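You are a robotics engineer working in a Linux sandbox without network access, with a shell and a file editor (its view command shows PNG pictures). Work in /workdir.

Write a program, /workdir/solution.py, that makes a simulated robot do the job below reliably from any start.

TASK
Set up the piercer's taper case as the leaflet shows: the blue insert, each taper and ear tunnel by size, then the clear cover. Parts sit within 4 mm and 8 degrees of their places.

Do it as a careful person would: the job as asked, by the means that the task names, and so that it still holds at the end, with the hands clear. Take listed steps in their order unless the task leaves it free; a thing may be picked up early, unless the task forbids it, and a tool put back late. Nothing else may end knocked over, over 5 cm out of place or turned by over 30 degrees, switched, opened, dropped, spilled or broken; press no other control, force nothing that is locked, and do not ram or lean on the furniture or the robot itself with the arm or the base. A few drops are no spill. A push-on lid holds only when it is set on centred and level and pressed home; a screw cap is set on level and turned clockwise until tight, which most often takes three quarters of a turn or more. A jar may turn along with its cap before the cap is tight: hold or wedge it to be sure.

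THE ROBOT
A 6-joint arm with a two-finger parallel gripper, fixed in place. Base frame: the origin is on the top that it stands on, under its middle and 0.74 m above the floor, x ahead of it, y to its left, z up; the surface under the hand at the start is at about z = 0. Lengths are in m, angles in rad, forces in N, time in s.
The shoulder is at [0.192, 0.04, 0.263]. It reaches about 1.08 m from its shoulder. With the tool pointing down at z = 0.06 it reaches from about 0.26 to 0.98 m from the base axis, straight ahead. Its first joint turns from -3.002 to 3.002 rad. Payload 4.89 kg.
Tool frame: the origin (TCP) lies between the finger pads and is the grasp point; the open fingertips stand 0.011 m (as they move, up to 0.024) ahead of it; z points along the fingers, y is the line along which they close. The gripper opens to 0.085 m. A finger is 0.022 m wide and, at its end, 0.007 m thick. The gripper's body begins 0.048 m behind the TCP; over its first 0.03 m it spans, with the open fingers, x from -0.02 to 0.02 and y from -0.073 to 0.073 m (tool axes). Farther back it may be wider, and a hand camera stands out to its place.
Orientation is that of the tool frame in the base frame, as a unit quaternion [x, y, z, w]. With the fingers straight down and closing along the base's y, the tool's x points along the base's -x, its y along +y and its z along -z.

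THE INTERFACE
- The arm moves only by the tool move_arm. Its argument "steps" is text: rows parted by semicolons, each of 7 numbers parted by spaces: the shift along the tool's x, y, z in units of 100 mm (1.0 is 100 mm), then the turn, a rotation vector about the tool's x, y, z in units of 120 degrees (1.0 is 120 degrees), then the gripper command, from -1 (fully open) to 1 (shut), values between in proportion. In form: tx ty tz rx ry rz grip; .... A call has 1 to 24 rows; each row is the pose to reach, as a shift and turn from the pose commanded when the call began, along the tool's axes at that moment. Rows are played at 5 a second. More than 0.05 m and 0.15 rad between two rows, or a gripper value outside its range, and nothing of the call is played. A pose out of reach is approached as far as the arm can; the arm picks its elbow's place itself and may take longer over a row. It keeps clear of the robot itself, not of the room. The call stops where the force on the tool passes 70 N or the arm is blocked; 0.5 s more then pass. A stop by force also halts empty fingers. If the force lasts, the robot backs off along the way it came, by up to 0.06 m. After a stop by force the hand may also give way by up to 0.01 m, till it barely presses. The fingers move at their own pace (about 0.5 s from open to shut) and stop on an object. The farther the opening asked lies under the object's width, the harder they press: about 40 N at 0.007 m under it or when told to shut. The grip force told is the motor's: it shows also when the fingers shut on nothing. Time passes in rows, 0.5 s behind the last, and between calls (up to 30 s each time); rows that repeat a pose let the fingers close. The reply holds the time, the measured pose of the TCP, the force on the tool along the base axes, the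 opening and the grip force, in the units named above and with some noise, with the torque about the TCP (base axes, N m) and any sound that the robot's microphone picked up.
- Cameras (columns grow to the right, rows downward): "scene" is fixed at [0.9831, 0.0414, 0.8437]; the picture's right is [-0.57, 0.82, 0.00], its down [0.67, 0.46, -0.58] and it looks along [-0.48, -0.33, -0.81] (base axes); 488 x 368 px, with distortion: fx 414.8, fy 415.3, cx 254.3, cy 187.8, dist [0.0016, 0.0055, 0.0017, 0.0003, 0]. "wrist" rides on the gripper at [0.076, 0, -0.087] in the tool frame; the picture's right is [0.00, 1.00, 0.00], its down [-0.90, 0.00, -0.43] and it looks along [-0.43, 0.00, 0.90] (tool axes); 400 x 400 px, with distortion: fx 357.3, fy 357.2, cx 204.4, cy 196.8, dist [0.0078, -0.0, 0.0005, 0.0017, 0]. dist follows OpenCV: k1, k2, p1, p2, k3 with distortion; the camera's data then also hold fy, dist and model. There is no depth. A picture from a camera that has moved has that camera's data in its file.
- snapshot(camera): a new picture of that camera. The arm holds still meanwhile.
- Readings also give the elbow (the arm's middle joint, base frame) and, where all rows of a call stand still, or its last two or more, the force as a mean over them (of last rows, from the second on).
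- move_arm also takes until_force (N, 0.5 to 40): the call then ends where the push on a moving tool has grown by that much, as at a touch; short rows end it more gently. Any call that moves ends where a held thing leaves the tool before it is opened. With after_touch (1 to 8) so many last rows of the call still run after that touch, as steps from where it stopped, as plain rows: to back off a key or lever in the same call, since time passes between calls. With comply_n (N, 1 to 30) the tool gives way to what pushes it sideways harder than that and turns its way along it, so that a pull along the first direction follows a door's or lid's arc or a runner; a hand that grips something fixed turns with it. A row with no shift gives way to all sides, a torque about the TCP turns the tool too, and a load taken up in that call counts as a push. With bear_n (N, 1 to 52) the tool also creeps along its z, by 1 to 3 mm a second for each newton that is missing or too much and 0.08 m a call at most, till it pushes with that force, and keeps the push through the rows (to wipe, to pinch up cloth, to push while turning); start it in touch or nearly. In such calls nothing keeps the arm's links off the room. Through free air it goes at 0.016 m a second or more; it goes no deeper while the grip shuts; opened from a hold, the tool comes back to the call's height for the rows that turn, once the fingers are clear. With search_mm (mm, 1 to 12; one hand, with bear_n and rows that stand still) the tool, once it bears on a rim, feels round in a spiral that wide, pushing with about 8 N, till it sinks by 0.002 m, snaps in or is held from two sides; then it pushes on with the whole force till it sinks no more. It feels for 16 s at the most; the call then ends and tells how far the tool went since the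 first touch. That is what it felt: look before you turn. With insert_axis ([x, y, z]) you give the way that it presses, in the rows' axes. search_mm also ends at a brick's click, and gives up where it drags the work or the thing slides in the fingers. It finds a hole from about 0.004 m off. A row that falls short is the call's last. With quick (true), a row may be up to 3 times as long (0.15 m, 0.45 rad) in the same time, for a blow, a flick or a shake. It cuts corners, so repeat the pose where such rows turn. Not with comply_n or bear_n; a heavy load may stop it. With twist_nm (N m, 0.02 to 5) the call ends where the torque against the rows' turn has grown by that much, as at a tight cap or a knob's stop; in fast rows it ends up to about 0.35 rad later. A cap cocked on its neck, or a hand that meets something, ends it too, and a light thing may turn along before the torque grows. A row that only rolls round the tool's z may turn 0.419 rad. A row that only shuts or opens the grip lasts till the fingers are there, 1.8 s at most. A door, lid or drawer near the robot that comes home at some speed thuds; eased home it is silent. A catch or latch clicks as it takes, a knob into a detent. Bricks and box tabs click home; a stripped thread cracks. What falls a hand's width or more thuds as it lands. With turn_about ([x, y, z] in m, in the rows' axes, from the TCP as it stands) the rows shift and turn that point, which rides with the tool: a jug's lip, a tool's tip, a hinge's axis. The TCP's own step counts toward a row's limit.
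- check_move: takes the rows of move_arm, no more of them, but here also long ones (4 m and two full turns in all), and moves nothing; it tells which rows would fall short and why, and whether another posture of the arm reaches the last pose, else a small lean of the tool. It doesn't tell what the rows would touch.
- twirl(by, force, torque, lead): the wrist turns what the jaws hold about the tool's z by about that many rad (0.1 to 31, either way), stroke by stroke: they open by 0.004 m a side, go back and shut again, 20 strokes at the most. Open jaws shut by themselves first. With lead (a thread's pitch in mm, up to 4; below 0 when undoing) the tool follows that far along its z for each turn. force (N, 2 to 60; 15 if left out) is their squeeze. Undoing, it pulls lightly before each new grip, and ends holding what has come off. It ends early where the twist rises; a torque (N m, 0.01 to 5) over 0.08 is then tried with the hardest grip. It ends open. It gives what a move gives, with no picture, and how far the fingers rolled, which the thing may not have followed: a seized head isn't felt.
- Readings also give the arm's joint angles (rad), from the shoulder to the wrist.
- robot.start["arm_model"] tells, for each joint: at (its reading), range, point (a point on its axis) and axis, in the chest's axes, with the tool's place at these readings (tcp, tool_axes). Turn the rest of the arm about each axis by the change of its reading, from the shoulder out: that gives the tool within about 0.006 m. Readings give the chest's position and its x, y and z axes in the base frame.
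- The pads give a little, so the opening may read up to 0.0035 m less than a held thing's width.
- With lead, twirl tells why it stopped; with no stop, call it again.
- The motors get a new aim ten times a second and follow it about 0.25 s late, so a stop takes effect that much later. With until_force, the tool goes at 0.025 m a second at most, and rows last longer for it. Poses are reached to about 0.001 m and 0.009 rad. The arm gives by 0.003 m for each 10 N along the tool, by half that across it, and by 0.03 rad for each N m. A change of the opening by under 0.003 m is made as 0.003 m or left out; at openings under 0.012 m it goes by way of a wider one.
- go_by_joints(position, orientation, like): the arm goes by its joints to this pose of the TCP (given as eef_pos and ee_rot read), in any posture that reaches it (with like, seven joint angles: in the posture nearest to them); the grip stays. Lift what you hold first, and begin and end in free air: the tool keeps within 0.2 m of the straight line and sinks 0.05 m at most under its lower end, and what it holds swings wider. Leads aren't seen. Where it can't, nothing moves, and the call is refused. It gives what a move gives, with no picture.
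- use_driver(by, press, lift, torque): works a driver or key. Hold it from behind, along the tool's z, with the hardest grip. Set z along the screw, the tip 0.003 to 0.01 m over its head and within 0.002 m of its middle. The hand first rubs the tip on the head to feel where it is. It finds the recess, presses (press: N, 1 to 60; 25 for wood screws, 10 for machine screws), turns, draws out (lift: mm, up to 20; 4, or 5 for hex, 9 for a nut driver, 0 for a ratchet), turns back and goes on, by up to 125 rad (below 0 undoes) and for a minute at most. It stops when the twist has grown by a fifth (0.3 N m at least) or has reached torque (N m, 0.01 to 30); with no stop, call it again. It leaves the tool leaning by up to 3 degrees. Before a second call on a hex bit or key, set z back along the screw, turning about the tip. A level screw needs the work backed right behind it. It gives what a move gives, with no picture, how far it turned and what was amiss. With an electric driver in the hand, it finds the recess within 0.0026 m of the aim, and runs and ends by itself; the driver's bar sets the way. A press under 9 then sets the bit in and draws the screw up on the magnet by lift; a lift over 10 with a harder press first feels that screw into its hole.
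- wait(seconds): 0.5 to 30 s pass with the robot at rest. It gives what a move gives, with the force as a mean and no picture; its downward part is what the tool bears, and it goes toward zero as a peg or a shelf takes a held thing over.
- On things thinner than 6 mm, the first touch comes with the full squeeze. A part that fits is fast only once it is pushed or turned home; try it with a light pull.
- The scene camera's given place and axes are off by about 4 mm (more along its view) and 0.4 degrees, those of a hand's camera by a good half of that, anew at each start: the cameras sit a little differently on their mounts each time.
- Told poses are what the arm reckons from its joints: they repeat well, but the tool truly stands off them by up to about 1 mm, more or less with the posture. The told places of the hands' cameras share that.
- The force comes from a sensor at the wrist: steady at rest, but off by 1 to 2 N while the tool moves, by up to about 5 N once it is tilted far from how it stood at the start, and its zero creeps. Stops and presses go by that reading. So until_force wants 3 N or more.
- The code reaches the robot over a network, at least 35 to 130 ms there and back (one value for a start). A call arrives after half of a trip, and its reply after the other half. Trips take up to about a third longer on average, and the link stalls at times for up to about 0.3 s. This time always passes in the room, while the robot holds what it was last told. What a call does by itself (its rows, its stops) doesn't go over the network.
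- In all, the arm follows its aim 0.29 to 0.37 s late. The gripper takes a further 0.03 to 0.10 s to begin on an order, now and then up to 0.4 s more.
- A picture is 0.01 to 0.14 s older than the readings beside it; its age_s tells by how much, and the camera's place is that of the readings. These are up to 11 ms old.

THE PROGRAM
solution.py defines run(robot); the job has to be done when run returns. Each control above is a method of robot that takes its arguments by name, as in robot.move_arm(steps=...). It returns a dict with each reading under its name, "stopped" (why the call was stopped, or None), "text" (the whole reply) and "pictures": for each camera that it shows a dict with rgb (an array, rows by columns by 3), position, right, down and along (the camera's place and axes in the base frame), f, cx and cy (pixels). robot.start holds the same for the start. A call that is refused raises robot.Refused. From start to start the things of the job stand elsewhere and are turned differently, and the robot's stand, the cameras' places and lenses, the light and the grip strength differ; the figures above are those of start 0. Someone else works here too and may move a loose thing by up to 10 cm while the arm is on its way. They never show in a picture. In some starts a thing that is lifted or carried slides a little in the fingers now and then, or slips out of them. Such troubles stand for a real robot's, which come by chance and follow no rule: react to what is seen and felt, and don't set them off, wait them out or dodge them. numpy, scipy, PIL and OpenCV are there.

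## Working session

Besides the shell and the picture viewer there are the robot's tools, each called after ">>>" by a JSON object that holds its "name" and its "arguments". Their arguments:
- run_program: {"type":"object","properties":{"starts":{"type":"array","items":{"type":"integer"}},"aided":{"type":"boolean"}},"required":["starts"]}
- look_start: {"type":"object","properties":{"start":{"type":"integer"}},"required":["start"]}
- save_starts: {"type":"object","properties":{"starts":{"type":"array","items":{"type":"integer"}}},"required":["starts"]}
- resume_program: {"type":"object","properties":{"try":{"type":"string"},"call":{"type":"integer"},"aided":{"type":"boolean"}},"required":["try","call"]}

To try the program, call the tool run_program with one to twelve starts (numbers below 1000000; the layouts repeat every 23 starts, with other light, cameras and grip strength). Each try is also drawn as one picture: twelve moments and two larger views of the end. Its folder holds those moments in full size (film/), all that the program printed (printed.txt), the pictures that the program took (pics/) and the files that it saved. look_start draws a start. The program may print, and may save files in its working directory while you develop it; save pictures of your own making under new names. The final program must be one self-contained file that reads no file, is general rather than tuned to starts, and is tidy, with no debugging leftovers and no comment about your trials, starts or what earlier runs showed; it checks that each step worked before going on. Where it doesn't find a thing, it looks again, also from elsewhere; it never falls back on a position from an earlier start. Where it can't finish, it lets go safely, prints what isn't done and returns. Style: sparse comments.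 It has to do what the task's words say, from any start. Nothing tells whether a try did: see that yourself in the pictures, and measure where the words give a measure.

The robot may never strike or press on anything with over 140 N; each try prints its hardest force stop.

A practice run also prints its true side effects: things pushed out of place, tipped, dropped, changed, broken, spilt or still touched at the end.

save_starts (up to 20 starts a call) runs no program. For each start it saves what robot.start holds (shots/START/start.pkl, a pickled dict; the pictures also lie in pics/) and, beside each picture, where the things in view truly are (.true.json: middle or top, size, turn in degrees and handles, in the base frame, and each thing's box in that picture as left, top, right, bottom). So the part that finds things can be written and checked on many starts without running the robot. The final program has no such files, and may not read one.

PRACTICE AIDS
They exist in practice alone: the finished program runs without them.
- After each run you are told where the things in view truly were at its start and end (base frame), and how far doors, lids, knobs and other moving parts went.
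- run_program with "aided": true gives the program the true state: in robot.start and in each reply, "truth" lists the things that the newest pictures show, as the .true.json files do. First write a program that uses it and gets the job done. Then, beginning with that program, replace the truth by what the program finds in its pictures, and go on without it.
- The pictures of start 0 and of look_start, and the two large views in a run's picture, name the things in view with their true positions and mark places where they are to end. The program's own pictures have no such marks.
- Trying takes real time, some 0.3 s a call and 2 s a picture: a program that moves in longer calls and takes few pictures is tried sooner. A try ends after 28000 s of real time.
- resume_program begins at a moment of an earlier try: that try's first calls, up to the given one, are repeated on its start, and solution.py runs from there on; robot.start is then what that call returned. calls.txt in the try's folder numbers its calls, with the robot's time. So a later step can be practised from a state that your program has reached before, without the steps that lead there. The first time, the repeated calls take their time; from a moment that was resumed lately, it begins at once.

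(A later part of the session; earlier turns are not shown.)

>>> {"name": "run_program", "arguments": {"starts": [12,13,14,15,16,17,18,19,20,21,22,2], "aided": true}}

```text
start 12: the program ran to its end; ended at 896 s after 813 calls; force stops 0; side effects: none; picture: runs/018_start12/film.png
truly, at the start (base frame, m): taper case middle [0.521, -0.085, 0.007], turned -106.0 degrees; taper insert middle [0.501, -0.294, 0.008], turned -171.0 degrees; taper middle [0.76, -0.251, 0.041], turned -170.0 degrees; ear tunnel middle [0.27, -0.262, 0.014], turned -19.0 degrees; taper middle [0.715, -0.317, 0.042], turned -170.0 degrees; ear tunnel middle [0.398, -0.041, 0.008], turned -96.0 degrees; taper middle [0.825, -0.298, 0.044], turned -170.0 degrees; ear tunnel middle [0.125, -0.276, 0.008], turned -7.0 degrees; taper middle [0.815, -0.241, 0.045], turned -170.0 degrees; ear tunnel middle [0.236, -0.284, 0.014], turned -164.0 degrees; taper middle [0.77, -0.308, 0.047], turned -170.0 degrees; ear tunnel middle [0.34, -0.253, 0.014], turned -164.0 degrees; taper middle [0.678, -0.058, 0.042], turned -126.0 degrees; ear tunnel middle [0.273, -0.069, 0.008], turned 176.0 degrees; case cover middle [0.294, -0.452, 0.058], turned -88.0 degrees; twine reel middle [0.14, -0.56, 0.03], turned 130.0 degrees
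truly, at the end (base frame, m): taper case middle [0.521, -0.086, 0.007], turned -106.0 degrees; taper insert middle [0.543, -0.092, 0.012], turned -107.0 degrees; taper middle [0.568, -0.008, 0.039], turned -68.0 degrees; ear tunnel middle [0.522, 0.005, 0.012], turned -37.0 degrees; taper middle [0.558, -0.038, 0.04], turned -2.0 degrees; ear tunnel middle [0.514, -0.026, 0.012], turned -38.0 degrees; taper middle [0.549, -0.071, 0.042], turned -67.0 degrees; ear tunnel middle [0.505, -0.058, 0.012], turned -47.0 degrees; taper middle [0.539, -0.105, 0.043], turned -98.0 degrees; ear tunnel middle [0.495, -0.092, 0.012], turned 105.0 degrees; taper middle [0.529, -0.139, 0.045], turned -83.0 degrees; ear tunnel middle [0.485, -0.126, 0.012], turned 171.0 degrees; taper middle [0.517, -0.175, 0.046], turned -39.0 degrees; ear tunnel middle [0.474, -0.161, 0.012], turned 33.0 degrees; case cover middle [0.522, -0.085, 0.062], turned -107.0 degrees; drip board middle [0.28, -0.242, 0.003], turned -164.0 degrees
Trying again, as there is no free way.
Trying again, as there is no free way.
Trying again, as there is no free way.
Trying again, as there is no free way.
Trying again, as there is no free way.
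Trying again, as there is no free way.
Trying again, as there is no free way.
Trying again, as there is no free way.
Trying again, as there is no free way.
Trying again, as there is no free way.
The case is set up.

start 13: the program ran to its end; ended at 854 s after 662 calls; force stops 0; side effects: none; picture: runs/018_start13/film.png
truly, at the start (base frame, m): taper case middle [0.616, -0.19, 0.007], turned 179.0 degrees; taper insert middle [0.651, -0.338, 0.008], turned -26.0 degrees; taper middle [0.877, -0.246, 0.041], turned 167.0 degrees; ear tunnel middle [0.335, -0.199, 0.014], turned -52.0 degrees; taper middle [0.81, -0.29, 0.042], turned 167.0 degrees; ear tunnel middle [0.422, -0.174, 0.014], turned 76.0 degrees; taper middle [0.919, -0.315, 0.044], turned 167.0 degrees; ear tunnel middle [0.274, -0.279, 0.008], turned 167.0 degrees; taper middle [0.932, -0.258, 0.045], turned 167.0 degrees; ear tunnel middle [0.301, -0.184, 0.014], turned 64.0 degrees; taper middle [0.864, -0.302, 0.047], turned 167.0 degrees; ear tunnel middle [0.459, -0.204, 0.012], turned 152.0 degrees; taper middle [0.751, -0.031, 0.042], turned -7.0 degrees; ear tunnel middle [0.35, -0.126, 0.014], turned 12.0 degrees; case cover middle [0.342, -0.39, 0.058], turned -166.0 degrees; twine reel middle [0.24, -0.56, 0.03], turned 130.0 degrees
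truly, at the end (base frame, m): taper case middle [0.616, -0.191, 0.007], turned 179.0 degrees; taper insert middle [0.616, -0.213, 0.012], turned 179.0 degrees; taper middle [0.704, -0.215, 0.039], turned 46.0 degrees; ear tunnel middle [0.705, -0.169, 0.012], turned -87.0 degrees; taper middle [0.672, -0.215, 0.04], turned -134.0 degrees; ear tunnel middle [0.672, -0.168, 0.012], turned 100.0 degrees; taper middle [0.638, -0.213, 0.042], turned -135.0 degrees; ear tunnel middle [0.639, -0.167, 0.012], turned 157.0 degrees; taper middle [0.603, -0.213, 0.043], turned -104.0 degrees; ear tunnel middle [0.604, -0.166, 0.012], turned 63.0 degrees; taper middle [0.568, -0.212, 0.045], turned -103.0 degrees; ear tunnel middle [0.567, -0.167, 0.012], turned 112.0 degrees; taper middle [0.53, -0.212, 0.046], turned 77.0 degrees; ear tunnel middle [0.531, -0.166, 0.012], turned 136.0 degrees; case cover middle [0.616, -0.191, 0.062], turned 179.0 degrees; drying rack middle [0.871, -0.274, 0.009], turned 167.0 degrees
Trying again, as there is no free way.
Trying again, as there is no free way.
Trying again, as there is no free way.
The case is set up.

start 14: the program ran to its end; ended at 1047 s after 831 calls; force stops 0; side effects: none; picture: runs/018_start14/film.png
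truly, at the start (base frame, m): taper case middle [0.579, -0.073, 0.007], turned -65.0 degrees; taper insert middle [0.551, -0.332, 0.008], turned -30.0 degrees; taper middle [0.842, -0.174, 0.041], turned 177.0 degrees; ear tunnel middle [0.339, -0.242, 0.014], turned -169.0 degrees; taper middle [0.783, -0.229, 0.042], turned 177.0 degrees; ear tunnel middle [0.435, -0.035, 0.008], turned -107.0 degrees; taper middle [0.894, -0.235, 0.044], turned 177.0 degrees; ear tunnel middle [0.265, -0.061, 0.008], turned -115.0 degrees; taper middle [0.898, -0.178, 0.045], turned 177.0 degrees; ear tunnel middle [0.286, -0.253, 0.014], turned -169.0 degrees; taper middle [0.839, -0.232, 0.047], turned 177.0 degrees; ear tunnel middle [0.403, -0.229, 0.014], turned 144.0 degrees; taper middle [0.74, -0.072, 0.042], turned -96.0 degrees; ear tunnel middle [0.357, -0.02, 0.008], turned 37.0 degrees; case cover middle [0.267, -0.399, 0.058], turned 179.0 degrees; drip board middle [0.334, -0.216, 0.003], turned -169.0 degrees
truly, at the end (base frame, m): taper case middle [0.579, -0.073, 0.007], turned -65.0 degrees; taper insert middle [0.6, -0.064, 0.012], turned -65.0 degrees; taper middle [0.563, 0.015, 0.039], turned 106.0 degrees; ear tunnel middle [0.521, -0.004, 0.012], turned -174.0 degrees; taper middle [0.576, -0.014, 0.04], turned 57.0 degrees; ear tunnel middle [0.534, -0.033, 0.012], turned -126.0 degrees; taper middle [0.59, -0.044, 0.042], turned -99.0 degrees; ear tunnel middle [0.548, -0.063, 0.012], turned 4.0 degrees; taper middle [0.604, -0.077, 0.043], turned -98.0 degrees; ear tunnel middle [0.563, -0.095, 0.012], turned 4.0 degrees; taper middle [0.62, -0.109, 0.045], turned -98.0 degrees; ear tunnel middle [0.579, -0.128, 0.012], turned 136.0 degrees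; taper middle [0.637, -0.143, 0.046], turned -11.0 degrees; ear tunnel middle [0.594, -0.161, 0.012], turned 67.0 degrees; case cover middle [0.579, -0.073, 0.062], turned -65.0 degrees; drying rack middle [0.84, -0.203, 0.009], turned 177.0 degrees
Trying again, as there is no free way.
Trying again, as there is no free way.
Trying again, as there is no free way.
Trying again, as there is no free way.
Trying again, as there is no free way.
Trying again, as there is no free way.
Trying again, as there is no free way.
The case is set up.

start 15: the program ran to its end; ended at 1024 s after 800 calls; force stops 5, the hardest at 93 N; side effects: none; picture: runs/018_start15/film.png
truly, at the start (base frame, m): taper case middle [0.616, -0.164, 0.007], turned 92.0 degrees; taper insert middle [0.646, -0.329, 0.008], turned 0.0 degrees; taper middle [0.932, -0.19, 0.041], turned 177.0 degrees; ear tunnel middle [0.509, -0.282, 0.008], turned 39.0 degrees; taper middle [0.873, -0.244, 0.042], turned 177.0 degrees; ear tunnel middle [0.497, -0.163, 0.01], turned -23.0 degrees; taper middle [0.984, -0.251, 0.044], turned 177.0 degrees; ear tunnel middle [0.31, -0.299, 0.008], turned 54.0 degrees; taper middle [0.988, -0.193, 0.045], turned 177.0 degrees; ear tunnel middle [0.385, -0.255, 0.014], turned -94.0 degrees; taper middle [0.928, -0.248, 0.047], turned 177.0 degrees; ear tunnel middle [0.473, -0.211, 0.014], turned -58.0 degrees; taper middle [0.843, -0.126, 0.042], turned 117.0 degrees; ear tunnel middle [0.41, -0.146, 0.012], turned 113.0 degrees; case cover middle [0.443, -0.464, 0.058], turned 93.0 degrees; twine reel middle [0.29, -0.56, 0.03], turned 130.0 degrees
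truly, at the end (base frame, m): taper case middle [0.616, -0.163, 0.007], turned 92.0 degrees; taper insert middle [0.594, -0.165, 0.012], turned 92.0 degrees; taper middle [0.597, -0.252, 0.039], turned -121.0 degrees; ear tunnel middle [0.643, -0.25, 0.012], turned -3.0 degrees; taper middle [0.596, -0.221, 0.04], turned -107.0 degrees; ear tunnel middle [0.642, -0.218, 0.012], turned 122.0 degrees; taper middle [0.595, -0.187, 0.042], turned 74.0 degrees; ear tunnel middle [0.641, -0.185, 0.012], turned 30.0 degrees; taper middle [0.594, -0.152, 0.043], turned -147.0 degrees; ear tunnel middle [0.639, -0.15, 0.012], turned -67.0 degrees; taper middle [0.592, -0.116, 0.045], turned -92.0 degrees; ear tunnel middle [0.638, -0.113, 0.012], turned -56.0 degrees; taper middle [0.591, -0.078, 0.046], turned -151.0 degrees; ear tunnel middle [0.637, -0.077, 0.012], turned -127.0 degrees; case cover middle [0.615, -0.163, 0.062], turned 92.0 degrees; drip board middle [0.411, -0.206, 0.003], turned -174.0 degrees
Trying again, as there is no free way.
Trying again, as the move ended early (out of reach).
Trying again, as the move ended early (stopped in row 9: the held thing left the tool).
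Trying again, as the move ended early (stopped in row 2: the force on the tool passed its limit at 79 N (the readings are from after the stop)).
Trying again, as the move ended early (stopped in row 2: the force on the tool passed its limit at 73 N (the readings are from after the stop)).
Trying again, as the move ended early (stopped in row 18: the force on the tool passed its limit at 93 N (the readings are from after the stop)).
Trying again, as the move ended early (stopped in row 23: the force on the tool passed its limit at 92 N (the readings are from after the stop)).
Trying again, as there is no free way.
The case is set up.

start 16: the program ran to its end; ended at 1058 s after 817 calls; force stops 1, the hardest at 78 N; side effects: none; picture: runs/018_start16/film.png
truly, at the start (base frame, m): taper case middle [0.564, -0.11, 0.007], turned -89.0 degrees; taper insert middle [0.585, -0.341, 0.008], turned 168.0 degrees; taper middle [0.858, -0.295, 0.041], turned 157.0 degrees; ear tunnel middle [0.35, -0.189, 0.014], turned 76.0 degrees; taper middle [0.784, -0.327, 0.042], turned 157.0 degrees; ear tunnel middle [0.383, -0.079, 0.007], turned 0.0 degrees; taper middle [0.887, -0.371, 0.044], turned 157.0 degrees; ear tunnel middle [0.306, -0.272, 0.008], turned -12.0 degrees; taper middle [0.909, -0.317, 0.045], turned 157.0 degrees; ear tunnel middle [0.288, -0.161, 0.014], turned 46.0 degrees; taper middle [0.835, -0.349, 0.047], turned 157.0 degrees; ear tunnel middle [0.415, -0.177, 0.014], turned 176.0 degrees; taper middle [0.733, -0.122, 0.042], turned 28.0 degrees; ear tunnel middle [0.351, -0.088, 0.013], turned -149.0 degrees; case cover middle [0.309, -0.367, 0.058], turned 1.0 degrees; drip board middle [0.363, -0.146, 0.003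], turned 176.0 degrees
truly, at the end (base frame, m): taper case middle [0.565, -0.11, 0.007], turned -89.0 degrees; taper insert middle [0.587, -0.11, 0.012], turned -89.0 degrees; taper middle [0.586, -0.022, 0.039], turned 28.0 degrees; ear tunnel middle [0.539, -0.023, 0.012], turned 47.0 degrees; taper middle [0.585, -0.054, 0.04], turned -112.0 degrees; ear tunnel middle [0.539, -0.055, 0.012], turned -81.0 degrees; taper middle [0.587, -0.088, 0.042], turned -142.0 degrees; ear tunnel middle [0.541, -0.088, 0.012], turned 78.0 degrees; taper middle [0.588, -0.123, 0.043], turned -112.0 degrees; ear tunnel middle [0.541, -0.124, 0.012], turned -28.0 degrees; taper middle [0.588, -0.159, 0.045], turned -112.0 degrees; ear tunnel middle [0.542, -0.159, 0.012], turned 151.0 degrees; taper middle [0.589, -0.196, 0.046], turned 119.0 degrees; ear tunnel middle [0.543, -0.197, 0.012], turned 129.0 degrees; case cover middle [0.564, -0.109, 0.062], turned -89.0 degrees; drip board middle [0.363, -0.147, 0.003], turned 176.0 degrees
Trying again, as there is no free way.
Trying again, as there is no free way.
Trying again, as there is no free way.
Trying again, as the move ended early (out of reach).
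Trying again, as something is in the way at the 12 mm ear tunnel.
Trying again, as there is no free way.
Trying again, as there is no free way.
Trying again, as there is no free way.
The case is set up.

start 17: the program crashed; ended at 134 s after 86 calls; force stops 0; side effects: wj insert is still touched; picture: runs/018_start17/film.png
truly, at the start (base frame, m): taper case middle [0.645, -0.21, 0.007], turned 171.0 degrees; taper insert middle [0.641, -0.356, 0.008], turned -177.0 degrees; taper middle [0.923, -0.178, 0.041], turned 148.0 degrees; ear tunnel middle [0.41, -0.228, 0.014], turned -180.0 degrees; taper middle [0.845, -0.197, 0.042], turned 148.0 degrees; ear tunnel middle [0.47, -0.092, 0.008], turned -87.0 degrees; taper middle [0.939, -0.257, 0.044], turned 148.0 degrees; ear tunnel middle [0.353, -0.058, 0.008], turned -98.0 degrees; taper middle [0.97, -0.208, 0.045], turned 148.0 degrees; ear tunnel middle [0.3, -0.175, 0.008], turned 57.0 degrees; taper middle [0.892, -0.227, 0.047], turned 148.0 degrees; ear tunnel middle [0.463, -0.263, 0.011], turned -122.0 degrees; taper middle [0.857, -0.131, 0.048], turned 23.0 degrees; ear tunnel middle [0.393, -0.035, 0.008], turned 21.0 degrees; case cover middle [0.399, -0.403, 0.058], turned 178.0 degrees; drip board middle [0.41, -0.201, 0.003], turned -180.0 degrees
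truly, at the end (base frame, m): taper case middle [0.645, -0.21, 0.007], turned 171.0 degrees; taper insert middle [0.643, -0.233, 0.013], turned 171.0 degrees; taper middle [0.923, -0.178, 0.041], turned 148.0 degrees; ear tunnel middle [0.41, -0.228, 0.014], turned -180.0 degrees; taper middle [0.845, -0.197, 0.042], turned 148.0 degrees; ear tunnel middle [0.47, -0.092, 0.008], turned -87.0 degrees; taper middle [0.939, -0.257, 0.044], turned 148.0 degrees; ear tunnel middle [0.353, -0.058, 0.008], turned -98.0 degrees; taper middle [0.97, -0.208, 0.045], turned 148.0 degrees; ear tunnel middle [0.3, -0.175, 0.008], turned 57.0 degrees; taper middle [0.892, -0.227, 0.047], turned 148.0 degrees; taper middle [0.857, -0.131, 0.048], turned 23.0 degrees; ear tunnel middle [0.393, -0.035, 0.008], turned 21.0 degrees; case cover middle [0.399, -0.403, 0.058], turned 178.0 degrees; drip board middle [0.41, -0.201, 0.003], turned -180.0 degrees; drying rack middle [0.908, -0.203, 0.009], turned 148.0 degrees
   ~~~^^^^^^^^^^^^^^^
  File "solution.py", line 1366, in tuck
    self.arm.play(rows, until_force=10)
    ~~~~~~~~~~~~~^^^^^^^^^^^^^^^^^^^^^^
  File "solution.py", line 191, in play
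    self.read(self.robot.move_arm(steps=self.steps(frames), **options))
              ~~~~~~~~~~~~~~~~~~~^^^^^^^^^^^^^^^^^^^^^^^^^^^^^^^^^^^^^
  File "solution.py", line 1510, in f
    _S['calls'] += 1; r = getattr(s.r, n)(**k); _note(r)
                          ~~~~~~~~~~~~~~~^^^^^
           ~~~~~~~~~~~~^^
Refused: row 1 steps farther than a row can; nothing moved

During handling of the above exception, another exception occurred:

Traceback (most recent call last):
  File "solution.py", line 1574, in run
    try: (_resumed if '_resumed' in globals() else _run)(_Robot(robot))
         ~~~~~~~~~~~~~~~~~~~~~~~~~~~~~~~~~~~~~~~~~~~~~~~^^^^^^^^^^^^^^^
  File "solution.py", line 1483, in run
    job.withdraw()
    ~~~~~~~~~~~~^^
  File "solution.py", line 1469, in withdraw
    self.set_down()
    ~~~~~~~~~~~~~^^
  File "solution.py", line 1536, in new
    try: r = old(self, *a, **k)
             ~~~^^^^^^^^^^^^^^^
  File "solution.py", line 1405, in set_down
    self.release()
    ~~~~~~~~~~~~^^
  File "solution.py", line 1536, in new
    try: r = old(self, *a, **k)
             ~~~^^^^^^^^^^^^^^^
  File "solution.py", line 1314, in release
    self.lift()
    ~~~~~~~~~^^
  File "solution.py", line 1082, in lift
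    self.arm.move(top)
    ~~~~~~~~~~~~~^^^^^
  File "solution.py", line 199, in move
    why = self.play(batch + batch[-1:])
  File "solution.py", line 191, in play
    self.read(self.robot.move_arm(steps=self.steps(frames), **options))
              ~~~~~~~~~~~~~~~~~~~^^^^^^^^^^^^^^^^^^^^^^^^^^^^^^^^^^^^^
  File "solution.py", line 1510, in f
    _S['calls'] += 1; r = getattr(s.r, n)(**k); _note(r)
                          ~~~~~~~~~~~~~~~^^^^^
Refused: row 1 steps farther than a row can; nothing moved

start 18: the program ran to its end; ended at 1256 s after 1073 calls; force stops 0; side effects: none; picture: runs/018_start18/film.png
truly, at the start (base frame, m): taper case middle [0.709, -0.142, 0.007], turned 1.0 degrees; taper insert middle [0.687, -0.3, 0.008], turned -176.0 degrees; taper middle [0.944, -0.213, 0.041], turned 179.0 degrees; ear tunnel middle [0.562, -0.201, 0.008], turned 158.0 degrees; taper middle [0.887, -0.27, 0.042], turned 179.0 degrees; ear tunnel middle [0.533, -0.272, 0.008], turned -163.0 degrees; taper middle [0.999, -0.272, 0.044], turned 179.0 degrees; ear tunnel middle [0.34, -0.066, 0.008], turned 20.0 degrees; taper middle [1.0, -0.214, 0.045], turned 179.0 degrees; ear tunnel middle [0.379, -0.197, 0.011], turned 19.0 degrees; taper middle [0.943, -0.271, 0.047], turned 179.0 degrees; ear tunnel middle [0.47, -0.199, 0.011], turned -171.0 degrees; taper middle [0.926, -0.112, 0.042], turned -3.0 degrees; ear tunnel middle [0.403, -0.146, 0.014], turned -121.0 degrees; case cover middle [0.421, -0.386, 0.058], turned -13.0 degrees; twine reel middle [0.34, -0.56, 0.03], turned 130.0 degrees
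truly, at the end (base frame, m): taper case middle [0.708, -0.141, 0.007], turned 1.0 degrees; taper insert middle [0.709, -0.12, 0.012], turned 1.0 degrees; taper middle [0.621, -0.123, 0.039], turned 146.0 degrees; ear tunnel middle [0.621, -0.168, 0.012], turned 39.0 degrees; taper middle [0.653, -0.121, 0.04], turned 46.0 degrees; ear tunnel middle [0.653, -0.166, 0.012], turned -123.0 degrees; taper middle [0.686, -0.12, 0.042], turned -169.0 degrees; ear tunnel middle [0.686, -0.166, 0.012], turned -173.0 degrees; taper middle [0.722, -0.119, 0.043], turned 45.0 degrees; ear tunnel middle [0.721, -0.165, 0.012], turned 21.0 degrees; taper middle [0.758, -0.119, 0.045], turned 60.0 degrees; ear tunnel middle [0.758, -0.164, 0.012], turned -162.0 degrees; taper middle [0.794, -0.118, 0.046], turned -92.0 degrees; ear tunnel middle [0.795, -0.163, 0.012], turned -90.0 degrees; case cover middle [0.707, -0.142, 0.062], turned 1.0 degrees; drying rack middle [0.943, -0.242, 0.009], turned 179.0 degrees
Trying again, as there is no free way.
Trying again, as there is no free way.
Trying again, as there is no free way.
Trying again, as the insert is no longer where it was.
Trying again, as there is no free way.
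Trying again, as there is no free way.
Trying again, as there is no free way.
Trying again, as there is no free way.
Trying again, as there is no free way.
Trying again, as there is no free way.
Trying again, as there is no free way.
Trying again, as there is no free way.
Trying again, as there is no free way.
Trying again, as there is no free way.
The case is set up.

start 19: the program ran to its end; ended at 878 s after 738 calls; force stops 0; side effects: none; picture: runs/018_start19/film.png
truly, at the start (base frame, m): taper case middle [0.648, -0.152, 0.007], turned -60.0 degrees; taper insert middle [0.621, -0.341, 0.008], turned -177.0 degrees; taper middle [0.883, -0.207, 0.041], turned 171.0 degrees; ear tunnel middle [0.413, -0.256, 0.014], turned 179.0 degrees; taper middle [0.819, -0.255, 0.042], turned 171.0 degrees; ear tunnel middle [0.501, -0.16, 0.008], turned -110.0 degrees; taper middle [0.929, -0.273, 0.044], turned 171.0 degrees; taper middle [0.938, -0.216, 0.045], turned 171.0 degrees; taper middle [0.874, -0.264, 0.047], turned 171.0 degrees; ear tunnel middle [0.504, -0.231, 0.008], turned -107.0 degrees; taper middle [0.878, -0.134, 0.042], turned -74.0 degrees; ear tunnel middle [0.473, -0.106, 0.008], turned 64.0 degrees; case cover middle [0.349, -0.354, 0.058], turned 179.0 degrees; drip board middle [0.413, -0.229, 0.003], turned 179.0 degrees
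truly, at the end (base frame, m): taper case middle [0.649, -0.153, 0.007], turned -60.0 degrees; taper insert middle [0.668, -0.142, 0.012], turned -61.0 degrees; taper middle [0.625, -0.066, 0.039], turned -98.0 degrees; ear tunnel middle [0.585, -0.088, 0.012], turned -73.0 degrees; taper middle [0.641, -0.093, 0.04], turned 81.0 degrees; ear tunnel middle [0.6, -0.116, 0.012], turned -104.0 degrees; taper middle [0.657, -0.122, 0.042], turned -101.0 degrees; ear tunnel middle [0.617, -0.146, 0.012], turned 147.0 degrees; taper middle [0.675, -0.153, 0.043], turned -100.0 degrees; ear tunnel middle [0.635, -0.175, 0.012], turned 134.0 degrees; taper middle [0.693, -0.185, 0.045], turned -100.0 degrees; ear tunnel middle [0.653, -0.207, 0.012], turned -109.0 degrees; taper middle [0.71, -0.217, 0.046], turned 15.0 degrees; ear tunnel middle [0.671, -0.239, 0.012], turned 99.0 degrees; case cover middle [0.649, -0.152, 0.062], turned 120.0 degrees; drying rack middle [0.878, -0.235, 0.009], turned 171.0 degrees
Trying again, as there is no free way.
Trying again, as there is no free way.
Trying again, as there is no free way.
Trying again, as there is no free way.
The case is set up.

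start 20: the program ran to its end; ended at 937 s after 750 calls; force stops 0; side effects: none; picture: runs/018_start20/film.png
truly, at the start (base frame, m): taper case middle [0.497, -0.137, 0.007], turned -83.0 degrees; taper insert middle [0.493, -0.33, 0.008], turned 169.0 degrees; taper middle [0.802, -0.242, 0.041], turned 143.0 degrees; ear tunnel middle [0.198, -0.279, 0.014], turned -167.0 degrees; taper middle [0.722, -0.255, 0.042], turned 143.0 degrees; ear tunnel middle [0.366, -0.132, 0.008], turned -16.0 degrees; taper middle [0.811, -0.322, 0.044], turned 143.0 degrees; ear tunnel middle [0.174, -0.218, 0.011], turned -1.0 degrees; taper middle [0.847, -0.276, 0.045], turned 143.0 degrees; ear tunnel middle [0.136, -0.287, 0.008], turned 145.0 degrees; taper middle [0.767, -0.288, 0.047], turned 143.0 degrees; ear tunnel middle [0.304, -0.255, 0.014], turned -94.0 degrees; taper middle [0.6, -0.034, 0.042], turned 64.0 degrees; ear tunnel middle [0.251, -0.194, 0.012], turned -156.0 degrees; case cover middle [0.248, -0.42, 0.058], turned -179.0 degrees; twine reel middle [0.14, -0.56, 0.03], turned 130.0 degrees
truly, at the end (base frame, m): taper case middle [0.497, -0.139, 0.007], turned -83.0 degrees; taper insert middle [0.519, -0.136, 0.012], turned -83.0 degrees; taper middle [0.509, -0.049, 0.039], turned -52.0 degrees; ear tunnel middle [0.462, -0.055, 0.012], turned 170.0 degrees; taper middle [0.511, -0.08, 0.04], turned -120.0 degrees; ear tunnel middle [0.466, -0.086, 0.012], turned -39.0 degrees; taper middle [0.517, -0.113, 0.042], turned -135.0 degrees; ear tunnel middle [0.471, -0.12, 0.012], turned -17.0 degrees; taper middle [0.52, -0.148, 0.043], turned -137.0 degrees; ear tunnel middle [0.475, -0.155, 0.012], turned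 -116.0 degrees; taper middle [0.525, -0.184, 0.045], turned -121.0 degrees; ear tunnel middle [0.479, -0.191, 0.012], turned -112.0 degrees; taper middle [0.529, -0.221, 0.046], turned 161.0 degrees; ear tunnel middle [0.484, -0.227, 0.012], turned -23.0 degrees; case cover middle [0.498, -0.138, 0.062], turned 97.0 degrees; leaflet middle [0.684, -0.494, 0.133], turned -176.0 degrees
Trying again, as there is no free way.
Trying again, as there is no free way.
Trying again, as there is no free way.
Trying again, as there is no free way.
The case is set up.

start 21: the program ran to its end; ended at 313 s after 392 calls; force stops 0; side effects: none; picture: runs/018_start21/film.png
truly, at the start (base frame, m): taper case middle [0.609, -0.231, 0.007], turned -179.0 degrees; taper insert middle [0.595, -0.347, 0.008], turned -5.0 degrees; taper middle [0.874, -0.278, 0.041], turned 144.0 degrees; ear tunnel middle [0.38, -0.254, 0.014], turned 51.0 degrees; taper middle [0.795, -0.292, 0.042], turned 144.0 degrees; ear tunnel middle [0.585, -0.009, 0.008], turned -115.0 degrees; taper middle [0.885, -0.358, 0.044], turned 144.0 degrees; ear tunnel middle [0.32, -0.138, 0.008], turned -2.0 degrees; taper middle [0.919, -0.312, 0.045], turned 144.0 degrees; ear tunnel middle [0.213, -0.254, 0.008], turned 110.0 degrees; taper middle [0.84, -0.325, 0.047], turned 144.0 degrees; ear tunnel middle [0.417, -0.271, 0.014], turned -1.0 degrees; taper middle [0.662, -0.024, 0.042], turned -75.0 degrees; ear tunnel middle [0.451, -0.055, 0.008], turned -163.0 degrees; case cover middle [0.32, -0.363, 0.058], turned -178.0 degrees; drip board middle [0.354, -0.22, 0.003], turned 179.0 degrees
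truly, at the end (base frame, m): taper case middle [0.609, -0.231, 0.007], turned -179.0 degrees; taper insert middle [0.74, -0.08, 0.008], turned 30.0 degrees; ear tunnel middle [0.585, -0.009, 0.008], turned -115.0 degrees; taper middle [0.885, -0.358, 0.044], turned 144.0 degrees; ear tunnel middle [0.32, -0.138, 0.008], turned -2.0 degrees; taper middle [0.84, -0.325, 0.047], turned 144.0 degrees; taper middle [0.662, -0.024, 0.042], turned -75.0 degrees; ear tunnel middle [0.451, -0.055, 0.008], turned -163.0 degrees; case cover middle [0.32, -0.363, 0.058], turned -178.0 degrees; drying rack middle [0.857, -0.302, 0.009], turned 144.0 degrees; leaflet middle [0.719, -0.534, 0.133], turned -178.0 degrees
Trying again, as there is no free way.
Trying again, as the insert is no longer where it was.
Trying again, as there is no free way.
Trying again, as there is no free way.
Trying again, as there is no free way.
Trying again, as there is no free way.
Trying again, as there is no free way.
Trying again, as there is no free way.
Trying again, as there is no free way.
Trying again, as there is no free way.
Trying again, as the move ended early (stopped in row 5: the held thing left the tool).
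Trying again, as there is no free way.
Trying again, as there is no free way.
Trying again, as there is no free way.
Trying again, as there is no free way.
Trying again, as there is no free way.
Stopped, as the insert could not be put in.
Not in place: insert, 10 mm taper, 12 mm taper, 14 mm taper, 16 mm taper, 18 mm taper, 20 mm taper, 10 mm ear tunnel, 12 mm ear tunnel, 14 mm ear tunnel, 16 mm ear tunnel, 18 mm ear tunnel, 20 mm ear tunnel, cover

start 22: the program ran to its end; ended at 1074 s after 821 calls; force stops 0; side effects: none; picture: runs/018_start22/film.png
truly, at the start (base frame, m): taper case middle [0.684, -0.134, 0.007], turned 45.0 degrees; taper insert middle [0.691, -0.335, 0.008], turned 13.0 degrees; taper middle [0.923, -0.269, 0.041], turned -167.0 degrees; ear tunnel middle [0.46, -0.228, 0.014], turned 180.0 degrees; taper middle [0.882, -0.339, 0.042], turned -167.0 degrees; ear tunnel middle [0.499, -0.119, 0.008], turned -110.0 degrees; taper middle [0.991, -0.313, 0.044], turned -167.0 degrees; ear tunnel middle [0.412, -0.062, 0.008], turned 17.0 degrees; taper middle [0.977, -0.257, 0.045], turned -167.0 degrees; ear tunnel middle [0.386, -0.229, 0.014], turned -164.0 degrees; taper middle [0.936, -0.326, 0.047], turned -167.0 degrees; ear tunnel middle [0.514, -0.228, 0.014], turned 180.0 degrees; taper middle [0.864, -0.091, 0.042], turned 83.0 degrees; ear tunnel middle [0.513, -0.057, 0.008], turned 8.0 degrees; case cover middle [0.424, -0.335, 0.058], turned 178.0 degrees; twine reel middle [0.34, -0.56, 0.03], turned 130.0 degrees
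truly, at the end (base frame, m): taper case middle [0.684, -0.133, 0.007], turned 46.0 degrees; taper insert middle [0.669, -0.118, 0.012], turned 46.0 degrees; taper middle [0.608, -0.182, 0.039], turned 14.0 degrees; ear tunnel middle [0.46, -0.228, 0.014], turned 180.0 degrees; taper middle [0.63, -0.158, 0.04], turned 89.0 degrees; ear tunnel middle [0.499, -0.119, 0.008], turned -110.0 degrees; taper middle [0.653, -0.134, 0.042], turned 35.0 degrees; ear tunnel middle [0.412, -0.062, 0.008], turned 17.0 degrees; taper middle [0.678, -0.109, 0.043], turned 68.0 degrees; ear tunnel middle [0.386, -0.229, 0.014], turned -164.0 degrees; taper middle [0.71, -0.119, 0.013], turned -90.0 degrees; ear tunnel middle [0.514, -0.228, 0.014], turned 180.0 degrees; taper middle [0.729, -0.057, 0.046], turned 24.0 degrees; ear tunnel middle [0.513, -0.057, 0.008], turned 8.0 degrees; case cover middle [0.424, -0.335, 0.058], turned 178.0 degrees; drip board middle [0.46, -0.201, 0.003], turned 180.0 degrees
Trying again, as there is no free way.
Trying again, as there is no free way.
Trying again, as the 14 mm taper does not stay in its place.
Trying again, as the move ended early (stopped in row 3: the held thing left the tool).
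Trying again, as there is no free way.
Trying again, as there is no room for the fingers at the 18 mm taper.
Trying again, as there is no free way.
Trying again, as there is no free way.
Trying again, as something is in the way at the 18 mm taper.
Trying again, as there is no free way.
Trying again, as there is no room for the fingers at the 18 mm taper.
Trying again, as something is in the way at the 18 mm taper.
Trying again, as something is in the way at the 18 mm taper.
Trying again, as there is no free way.
Trying again, as there is no room for the fingers at the 18 mm taper.
Trying again, as something is in the way at the 18 mm taper.
Trying again, as something is in the way at the 18 mm taper.
Trying again, as there is no free way.
Trying again, as something is in the way at the 18 mm taper.
Stopped, as the 18 mm taper could not be put in.
Not in place: 18 mm taper, 10 mm ear tunnel, 12 mm ear tunnel, 14 mm ear tunnel, 16 mm ear tunnel, 18 mm ear tunnel, 20 mm ear tunnel, cover

start 2: the program ran to its end; ended at 4268 s after 4323 calls; force stops 1, the hardest at 70 N; side effects: none; picture: runs/018_start2/film.png
truly, at the start (base frame, m): taper case middle [0.692, -0.198, 0.007], turned -180.0 degrees; taper insert middle [0.721, -0.336, 0.008], turned 177.0 degrees; taper middle [0.935, -0.232, 0.041], turned -144.0 degrees; ear tunnel middle [0.439, -0.244, 0.014], turned 179.0 degrees; taper middle [0.925, -0.312, 0.042], turned -144.0 degrees; taper middle [1.015, -0.245, 0.044], turned -144.0 degrees; ear tunnel middle [0.435, -0.035, 0.008], turned 42.0 degrees; taper middle [0.98, -0.199, 0.045], turned -144.0 degrees; taper middle [0.97, -0.279, 0.047], turned -144.0 degrees; ear tunnel middle [0.493, -0.245, 0.014], turned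 179.0 degrees; taper middle [0.896, -0.02, 0.042], turned -28.0 degrees; ear tunnel middle [0.575, -0.016, 0.008], turned 169.0 degrees; case cover middle [0.383, -0.376, 0.058], turned 160.0 degrees; drip board middle [0.439, -0.217, 0.003], turned 179.0 degrees
truly, at the end (base frame, m): taper case middle [0.691, -0.21, 0.007], turned -175.0 degrees; taper insert middle [0.694, -0.232, 0.012], turned -175.0 degrees; taper middle [0.781, -0.225, 0.039], turned -50.0 degrees; ear tunnel middle [0.777, -0.179, 0.012], turned 120.0 degrees; taper middle [0.75, -0.228, 0.04], turned 14.0 degrees; ear tunnel middle [0.745, -0.181, 0.012], turned 154.0 degrees; taper middle [0.715, -0.23, 0.042], turned -79.0 degrees; ear tunnel middle [0.711, -0.184, 0.012], turned 70.0 degrees; taper middle [0.68, -0.233, 0.043], turned -155.0 degrees; ear tunnel middle [0.677, -0.187, 0.012], turned -26.0 degrees; taper middle [0.645, -0.236, 0.045], turned -123.0 degrees; ear tunnel middle [0.64, -0.19, 0.012], turned 179.0 degrees; taper middle [0.607, -0.239, 0.046], turned 61.0 degrees; case cover middle [0.473, 0.003, 0.058], turned -24.0 degrees; drying rack middle [0.572, -0.152, 0.065], turned 94.0 degrees; drip board middle [0.439, -0.217, 0.003], turned 179.0 degrees
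Trying again, as there is no free way.
Trying again, as there is no free way.
Trying again, as there is no free way.
Trying again, as there is no free way.
Trying again, as the move ended early (stopped in row 5: the held thing left the tool).
Trying again, as there is no free way.
Trying again, as there is no free way.
Trying again, as there is no free way.
Trying again, as something is in the way at the 14 mm ear tunnel.
Trying again, as something is in the way at the 16 mm ear tunnel.
Trying again, as something is in the way at the 18 mm ear tunnel.
Trying again, as the 20 mm ear tunnel is no longer where it was.
Trying again, as the 20 mm ear tunnel was not gripped.
Trying again, as the move ended early (stopped in row 2: the held thing left the tool).
Trying again, as there is no free way.
Trying again, as there is no free way.
Trying again, as the 20 mm ear tunnel is no longer where it was.
Trying again, as the 20 mm ear tunnel is no longer where it was.
Trying again, as the 20 mm ear tunnel is no longer where it was.
Trying again, as the 20 mm ear tunnel is no longer where it was.
Trying again, as the 20 mm ear tunnel is no longer where it was.
Trying again, as something is in the way at the 20 mm ear tunnel.
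Trying again, as something is in the way at the 20 mm ear tunnel.
Trying again, as the 20 mm ear tunnel is no longer where it was.
Trying again, as the move ended early (stopped in row 7: the force on the tool passed its limit at 70 N (the readings are from after the stop)).
Trying again, as something is in the way at the 20 mm ear tunnel.
Trying again, as the 20 mm ear tunnel was not gripped.
Trying again, as the 20 mm ear tunnel is no longer where it was.
Stopped, as the 20 mm ear tunnel could not be put in.
Not in place: 20 mm ear tunnel, cover
```

```bash
cd /workdir && grep -h "CHECK" runs/018_*/log.txt | sed 's/^\[[0-9]*\] *//' | sed 's/[0-9][0-9.]*/N/g; s/\(N, \)*N/N/g' | cut -c1-150 | sort | uniq -c | sort -rn | head; grep -B4 -A2 "TROUBLE.*no free way" runs/018_start13/log.txt | cut -c1-260 | head -40
```

```text
   2422 CHECK would fall short: row N (row N: joint N at its end (N is at the shoulder); short by N m and N rad; another posture of the arm reaches the last p
[77]   CHECK would fall short: row 5, 6, 7, 8 (row 5: joint 6 at its end (1 is at the shoulder); short by 0.002 m and 1.379 rad; another posture of the arm reaches the last pose)
[78]   CHECK would fall short: row 6, 7, 8 (row 6: joint 6 at its end (1 is at the shoulder); short by 0.002 m and 1.239 rad; another posture of the arm reaches the last pose)
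[79]   CHECK would fall short: row 6, 7, 8, 9 (row 6: joint 6 at its end (1 is at the shoulder); short by 0.001 m and 1.187 rad; another posture of the arm reaches the last pose)
[79]   way None
[79]   TROUBLE in pick : there is no free way
[79] install insert t=104.1 cpu=53
[88]   settle insert q 0.89 (651.4,-338.3,7.5) yaw -25.9 tilt 0.0 err [ 0.4 -0.3 -0.5] true yaw -26.0 tilt 0
--
[515]   CHECK would fall short: row 5, 6, 7 (row 5: joint 6 at its end (1 is at the shoulder); short by 0.016 m and 2.967 rad; another posture of the arm reaches the last pose)
[516]   CHECK would fall short: row 5, 6, 7, 8 (row 5: joint 6 at its end (1 is at the shoulder); short by 0.001 m and 2.81 rad; another posture of the arm reaches the last pose)
[517]   CHECK would fall short: row 2, 6, 7, 8 (row 2: joint 6 at its end (1 is at the shoulder); short by 0.065 m and 0.017 rad; another posture of the arm reaches the last pose)
[517]   way None
[517]   TROUBLE in place : there is no free way
[517] chose (599.8,-39.9,25.9) yaw -30 lean -0 gap 16.0
[518] CHECK would fall short: row 5, 6 (row 5: joint 6 at its end (1 is at the shoulder); short by 0.002 m and 3.019 rad; another posture of the arm reaches the last pose)
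--
[527] CHECK would fall short: row 6, 7, 8 (row 6: joint 6 at its end (1 is at the shoulder); short by 0.002 m and 2.827 rad; another posture of the arm reaches the last pose)
[528] CHECK would fall short: row 5, 6 (row 5: joint 6 at its end (1 is at the shoulder); short by 0.002 m and 3.019 rad; another posture of the arm reaches the last pose)
[529] CHECK would fall short: row 5, 6, 7 (row 5: joint 6 at its end (1 is at the shoulder); short by 0.002 m and 3.019 rad; another posture of the arm reaches the last pose)
[529] way None
[529] TROUBLE in set_down : there is no free way
[529] chose (599.7,-40.0,25.9) yaw 0 lean -0 gap 16.0
[530] way (2, 'level 55')
```

```bash
cd /workdir && sed -n '/install insert/,$p' runs/018_start17/log.txt | cut -c1-220 | head -40; tail -5 runs/018_start17/calls.txt
```

```text
[58] install insert t=97.1 cpu=45
[67]   settle insert q 0.92 (640.7,-356.3,7.5) yaw -176.6 tilt 0.0 err [-0.3 -0.3 -0.5] true yaw -177.0 tilt 0
[67]  located insert (640.7,-356.3,7.5) yaw -176.6 tilt 0.0 err [-0.3 -0.3 -0.5] true yaw -177.0 tilt 0
[67]  pick insert t=109.3 cpu=46
[67]   chose (640.7,-356.3,29.5) yaw 3 lean 0 gap 21.6
[70]   track insert True q 0.90 (641.1,-356.2,7.5) yaw -176.6 tilt 0.0 err [ 0.1 -0.2 -0.5] true yaw -177.0 tilt 0
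[72]   feel False off [0.8 0.1 0.7] mrad [0.  0.  2.8] F [-0.5, -0.2, 0.6] T [0.02, -0.08, 0.01]
[73]   opening 0.0 -> 38.0 35.9
[73]  place insert t=119.0 cpu=46
[73]   chose (642.8,-232.2,34.2) yaw -9 lean -0 gap 6.5
[74]   way (2, 'level 55')
[76]   hold slid 0.0 [ 0.8  0.  30.2] lean 0.0 w 38.0 (641.3,-231.8,62.2) yaw 171.4 tilt 0.2 err [0.3 0.2 0.2] true yaw 172.0 tilt 0
[76]   track case True q 0.82 (645.5,-210.3,7.0) yaw 171.4 tilt 0.0 err [ 0.5 -0.3  0. ] true yaw 171.0 tilt 0
[78]   hold slid -0.0 [ 0.8  0.  30.2] lean -0.0 w 38.0 (642.2,-232.2,51.4) yaw 171.4 tilt 0.3 err [ 0.2 -0.2 -0.6] true yaw 172.0 tilt 0
[78]   track case True q 0.82 (645.3,-210.2,7.0) yaw 171.4 tilt 0.0 err [ 0.3 -0.2  0. ] true yaw 171.0 tilt 0
[80]   STOP stopped in row 5: the held thing left the tool; the commanded pose is now the measured one | [] F [-0.1, 0.1, -0.7] T [0.01, -0.01, -0.03]
[85] TRUTH insert moved [0.643, -0.23, 0.014] -> [0.643, -0.233, 0.013] tilt 4
[85] opening 14.0 -> 13.7 0.0
[86] Traceback (most recent call last):
  File "solution.py", line 1481, in run
    job.work()
    ~~~~~~~~^^
  File "solution.py", line 1459, in work
    self.install(part)
    ~~~~~~~~~~~~^^^^^^
  File "solution.py", line 1536, in new
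    try: r = old(self, *a, **k)
             ~~~^^^^^^^^^^^^^^^
  File "solution.py", line 1435, in install
    self.place(part)
    ~~~~~~~~~~^^^^^^
  File "solution.py", line 1536, in new
    try: r = old(self, *a, **k)
             ~~~^^^^^^^^^^^^^^^
  File "solution.py", line 1385, in place
    if self.lower(self.seat(yaw).shifted(spin(yaw)[:, :2] @ nudge)):
       ~~~~~~~~~~^^^^^^^^^^^^^^^^^^^^^^^^^^^^^^^^^^^^^^^^^^^^^^^^^^
  File "solution.py", line 1373, in lower
    self.tuck(seat)
    ~~~~~~~~~^^^^^^
80 127.4 s move_arm
81 129.2 s move_arm
82 131.1 s move_arm
83 132.3 s move_arm
84 134.1 s move_arm
```

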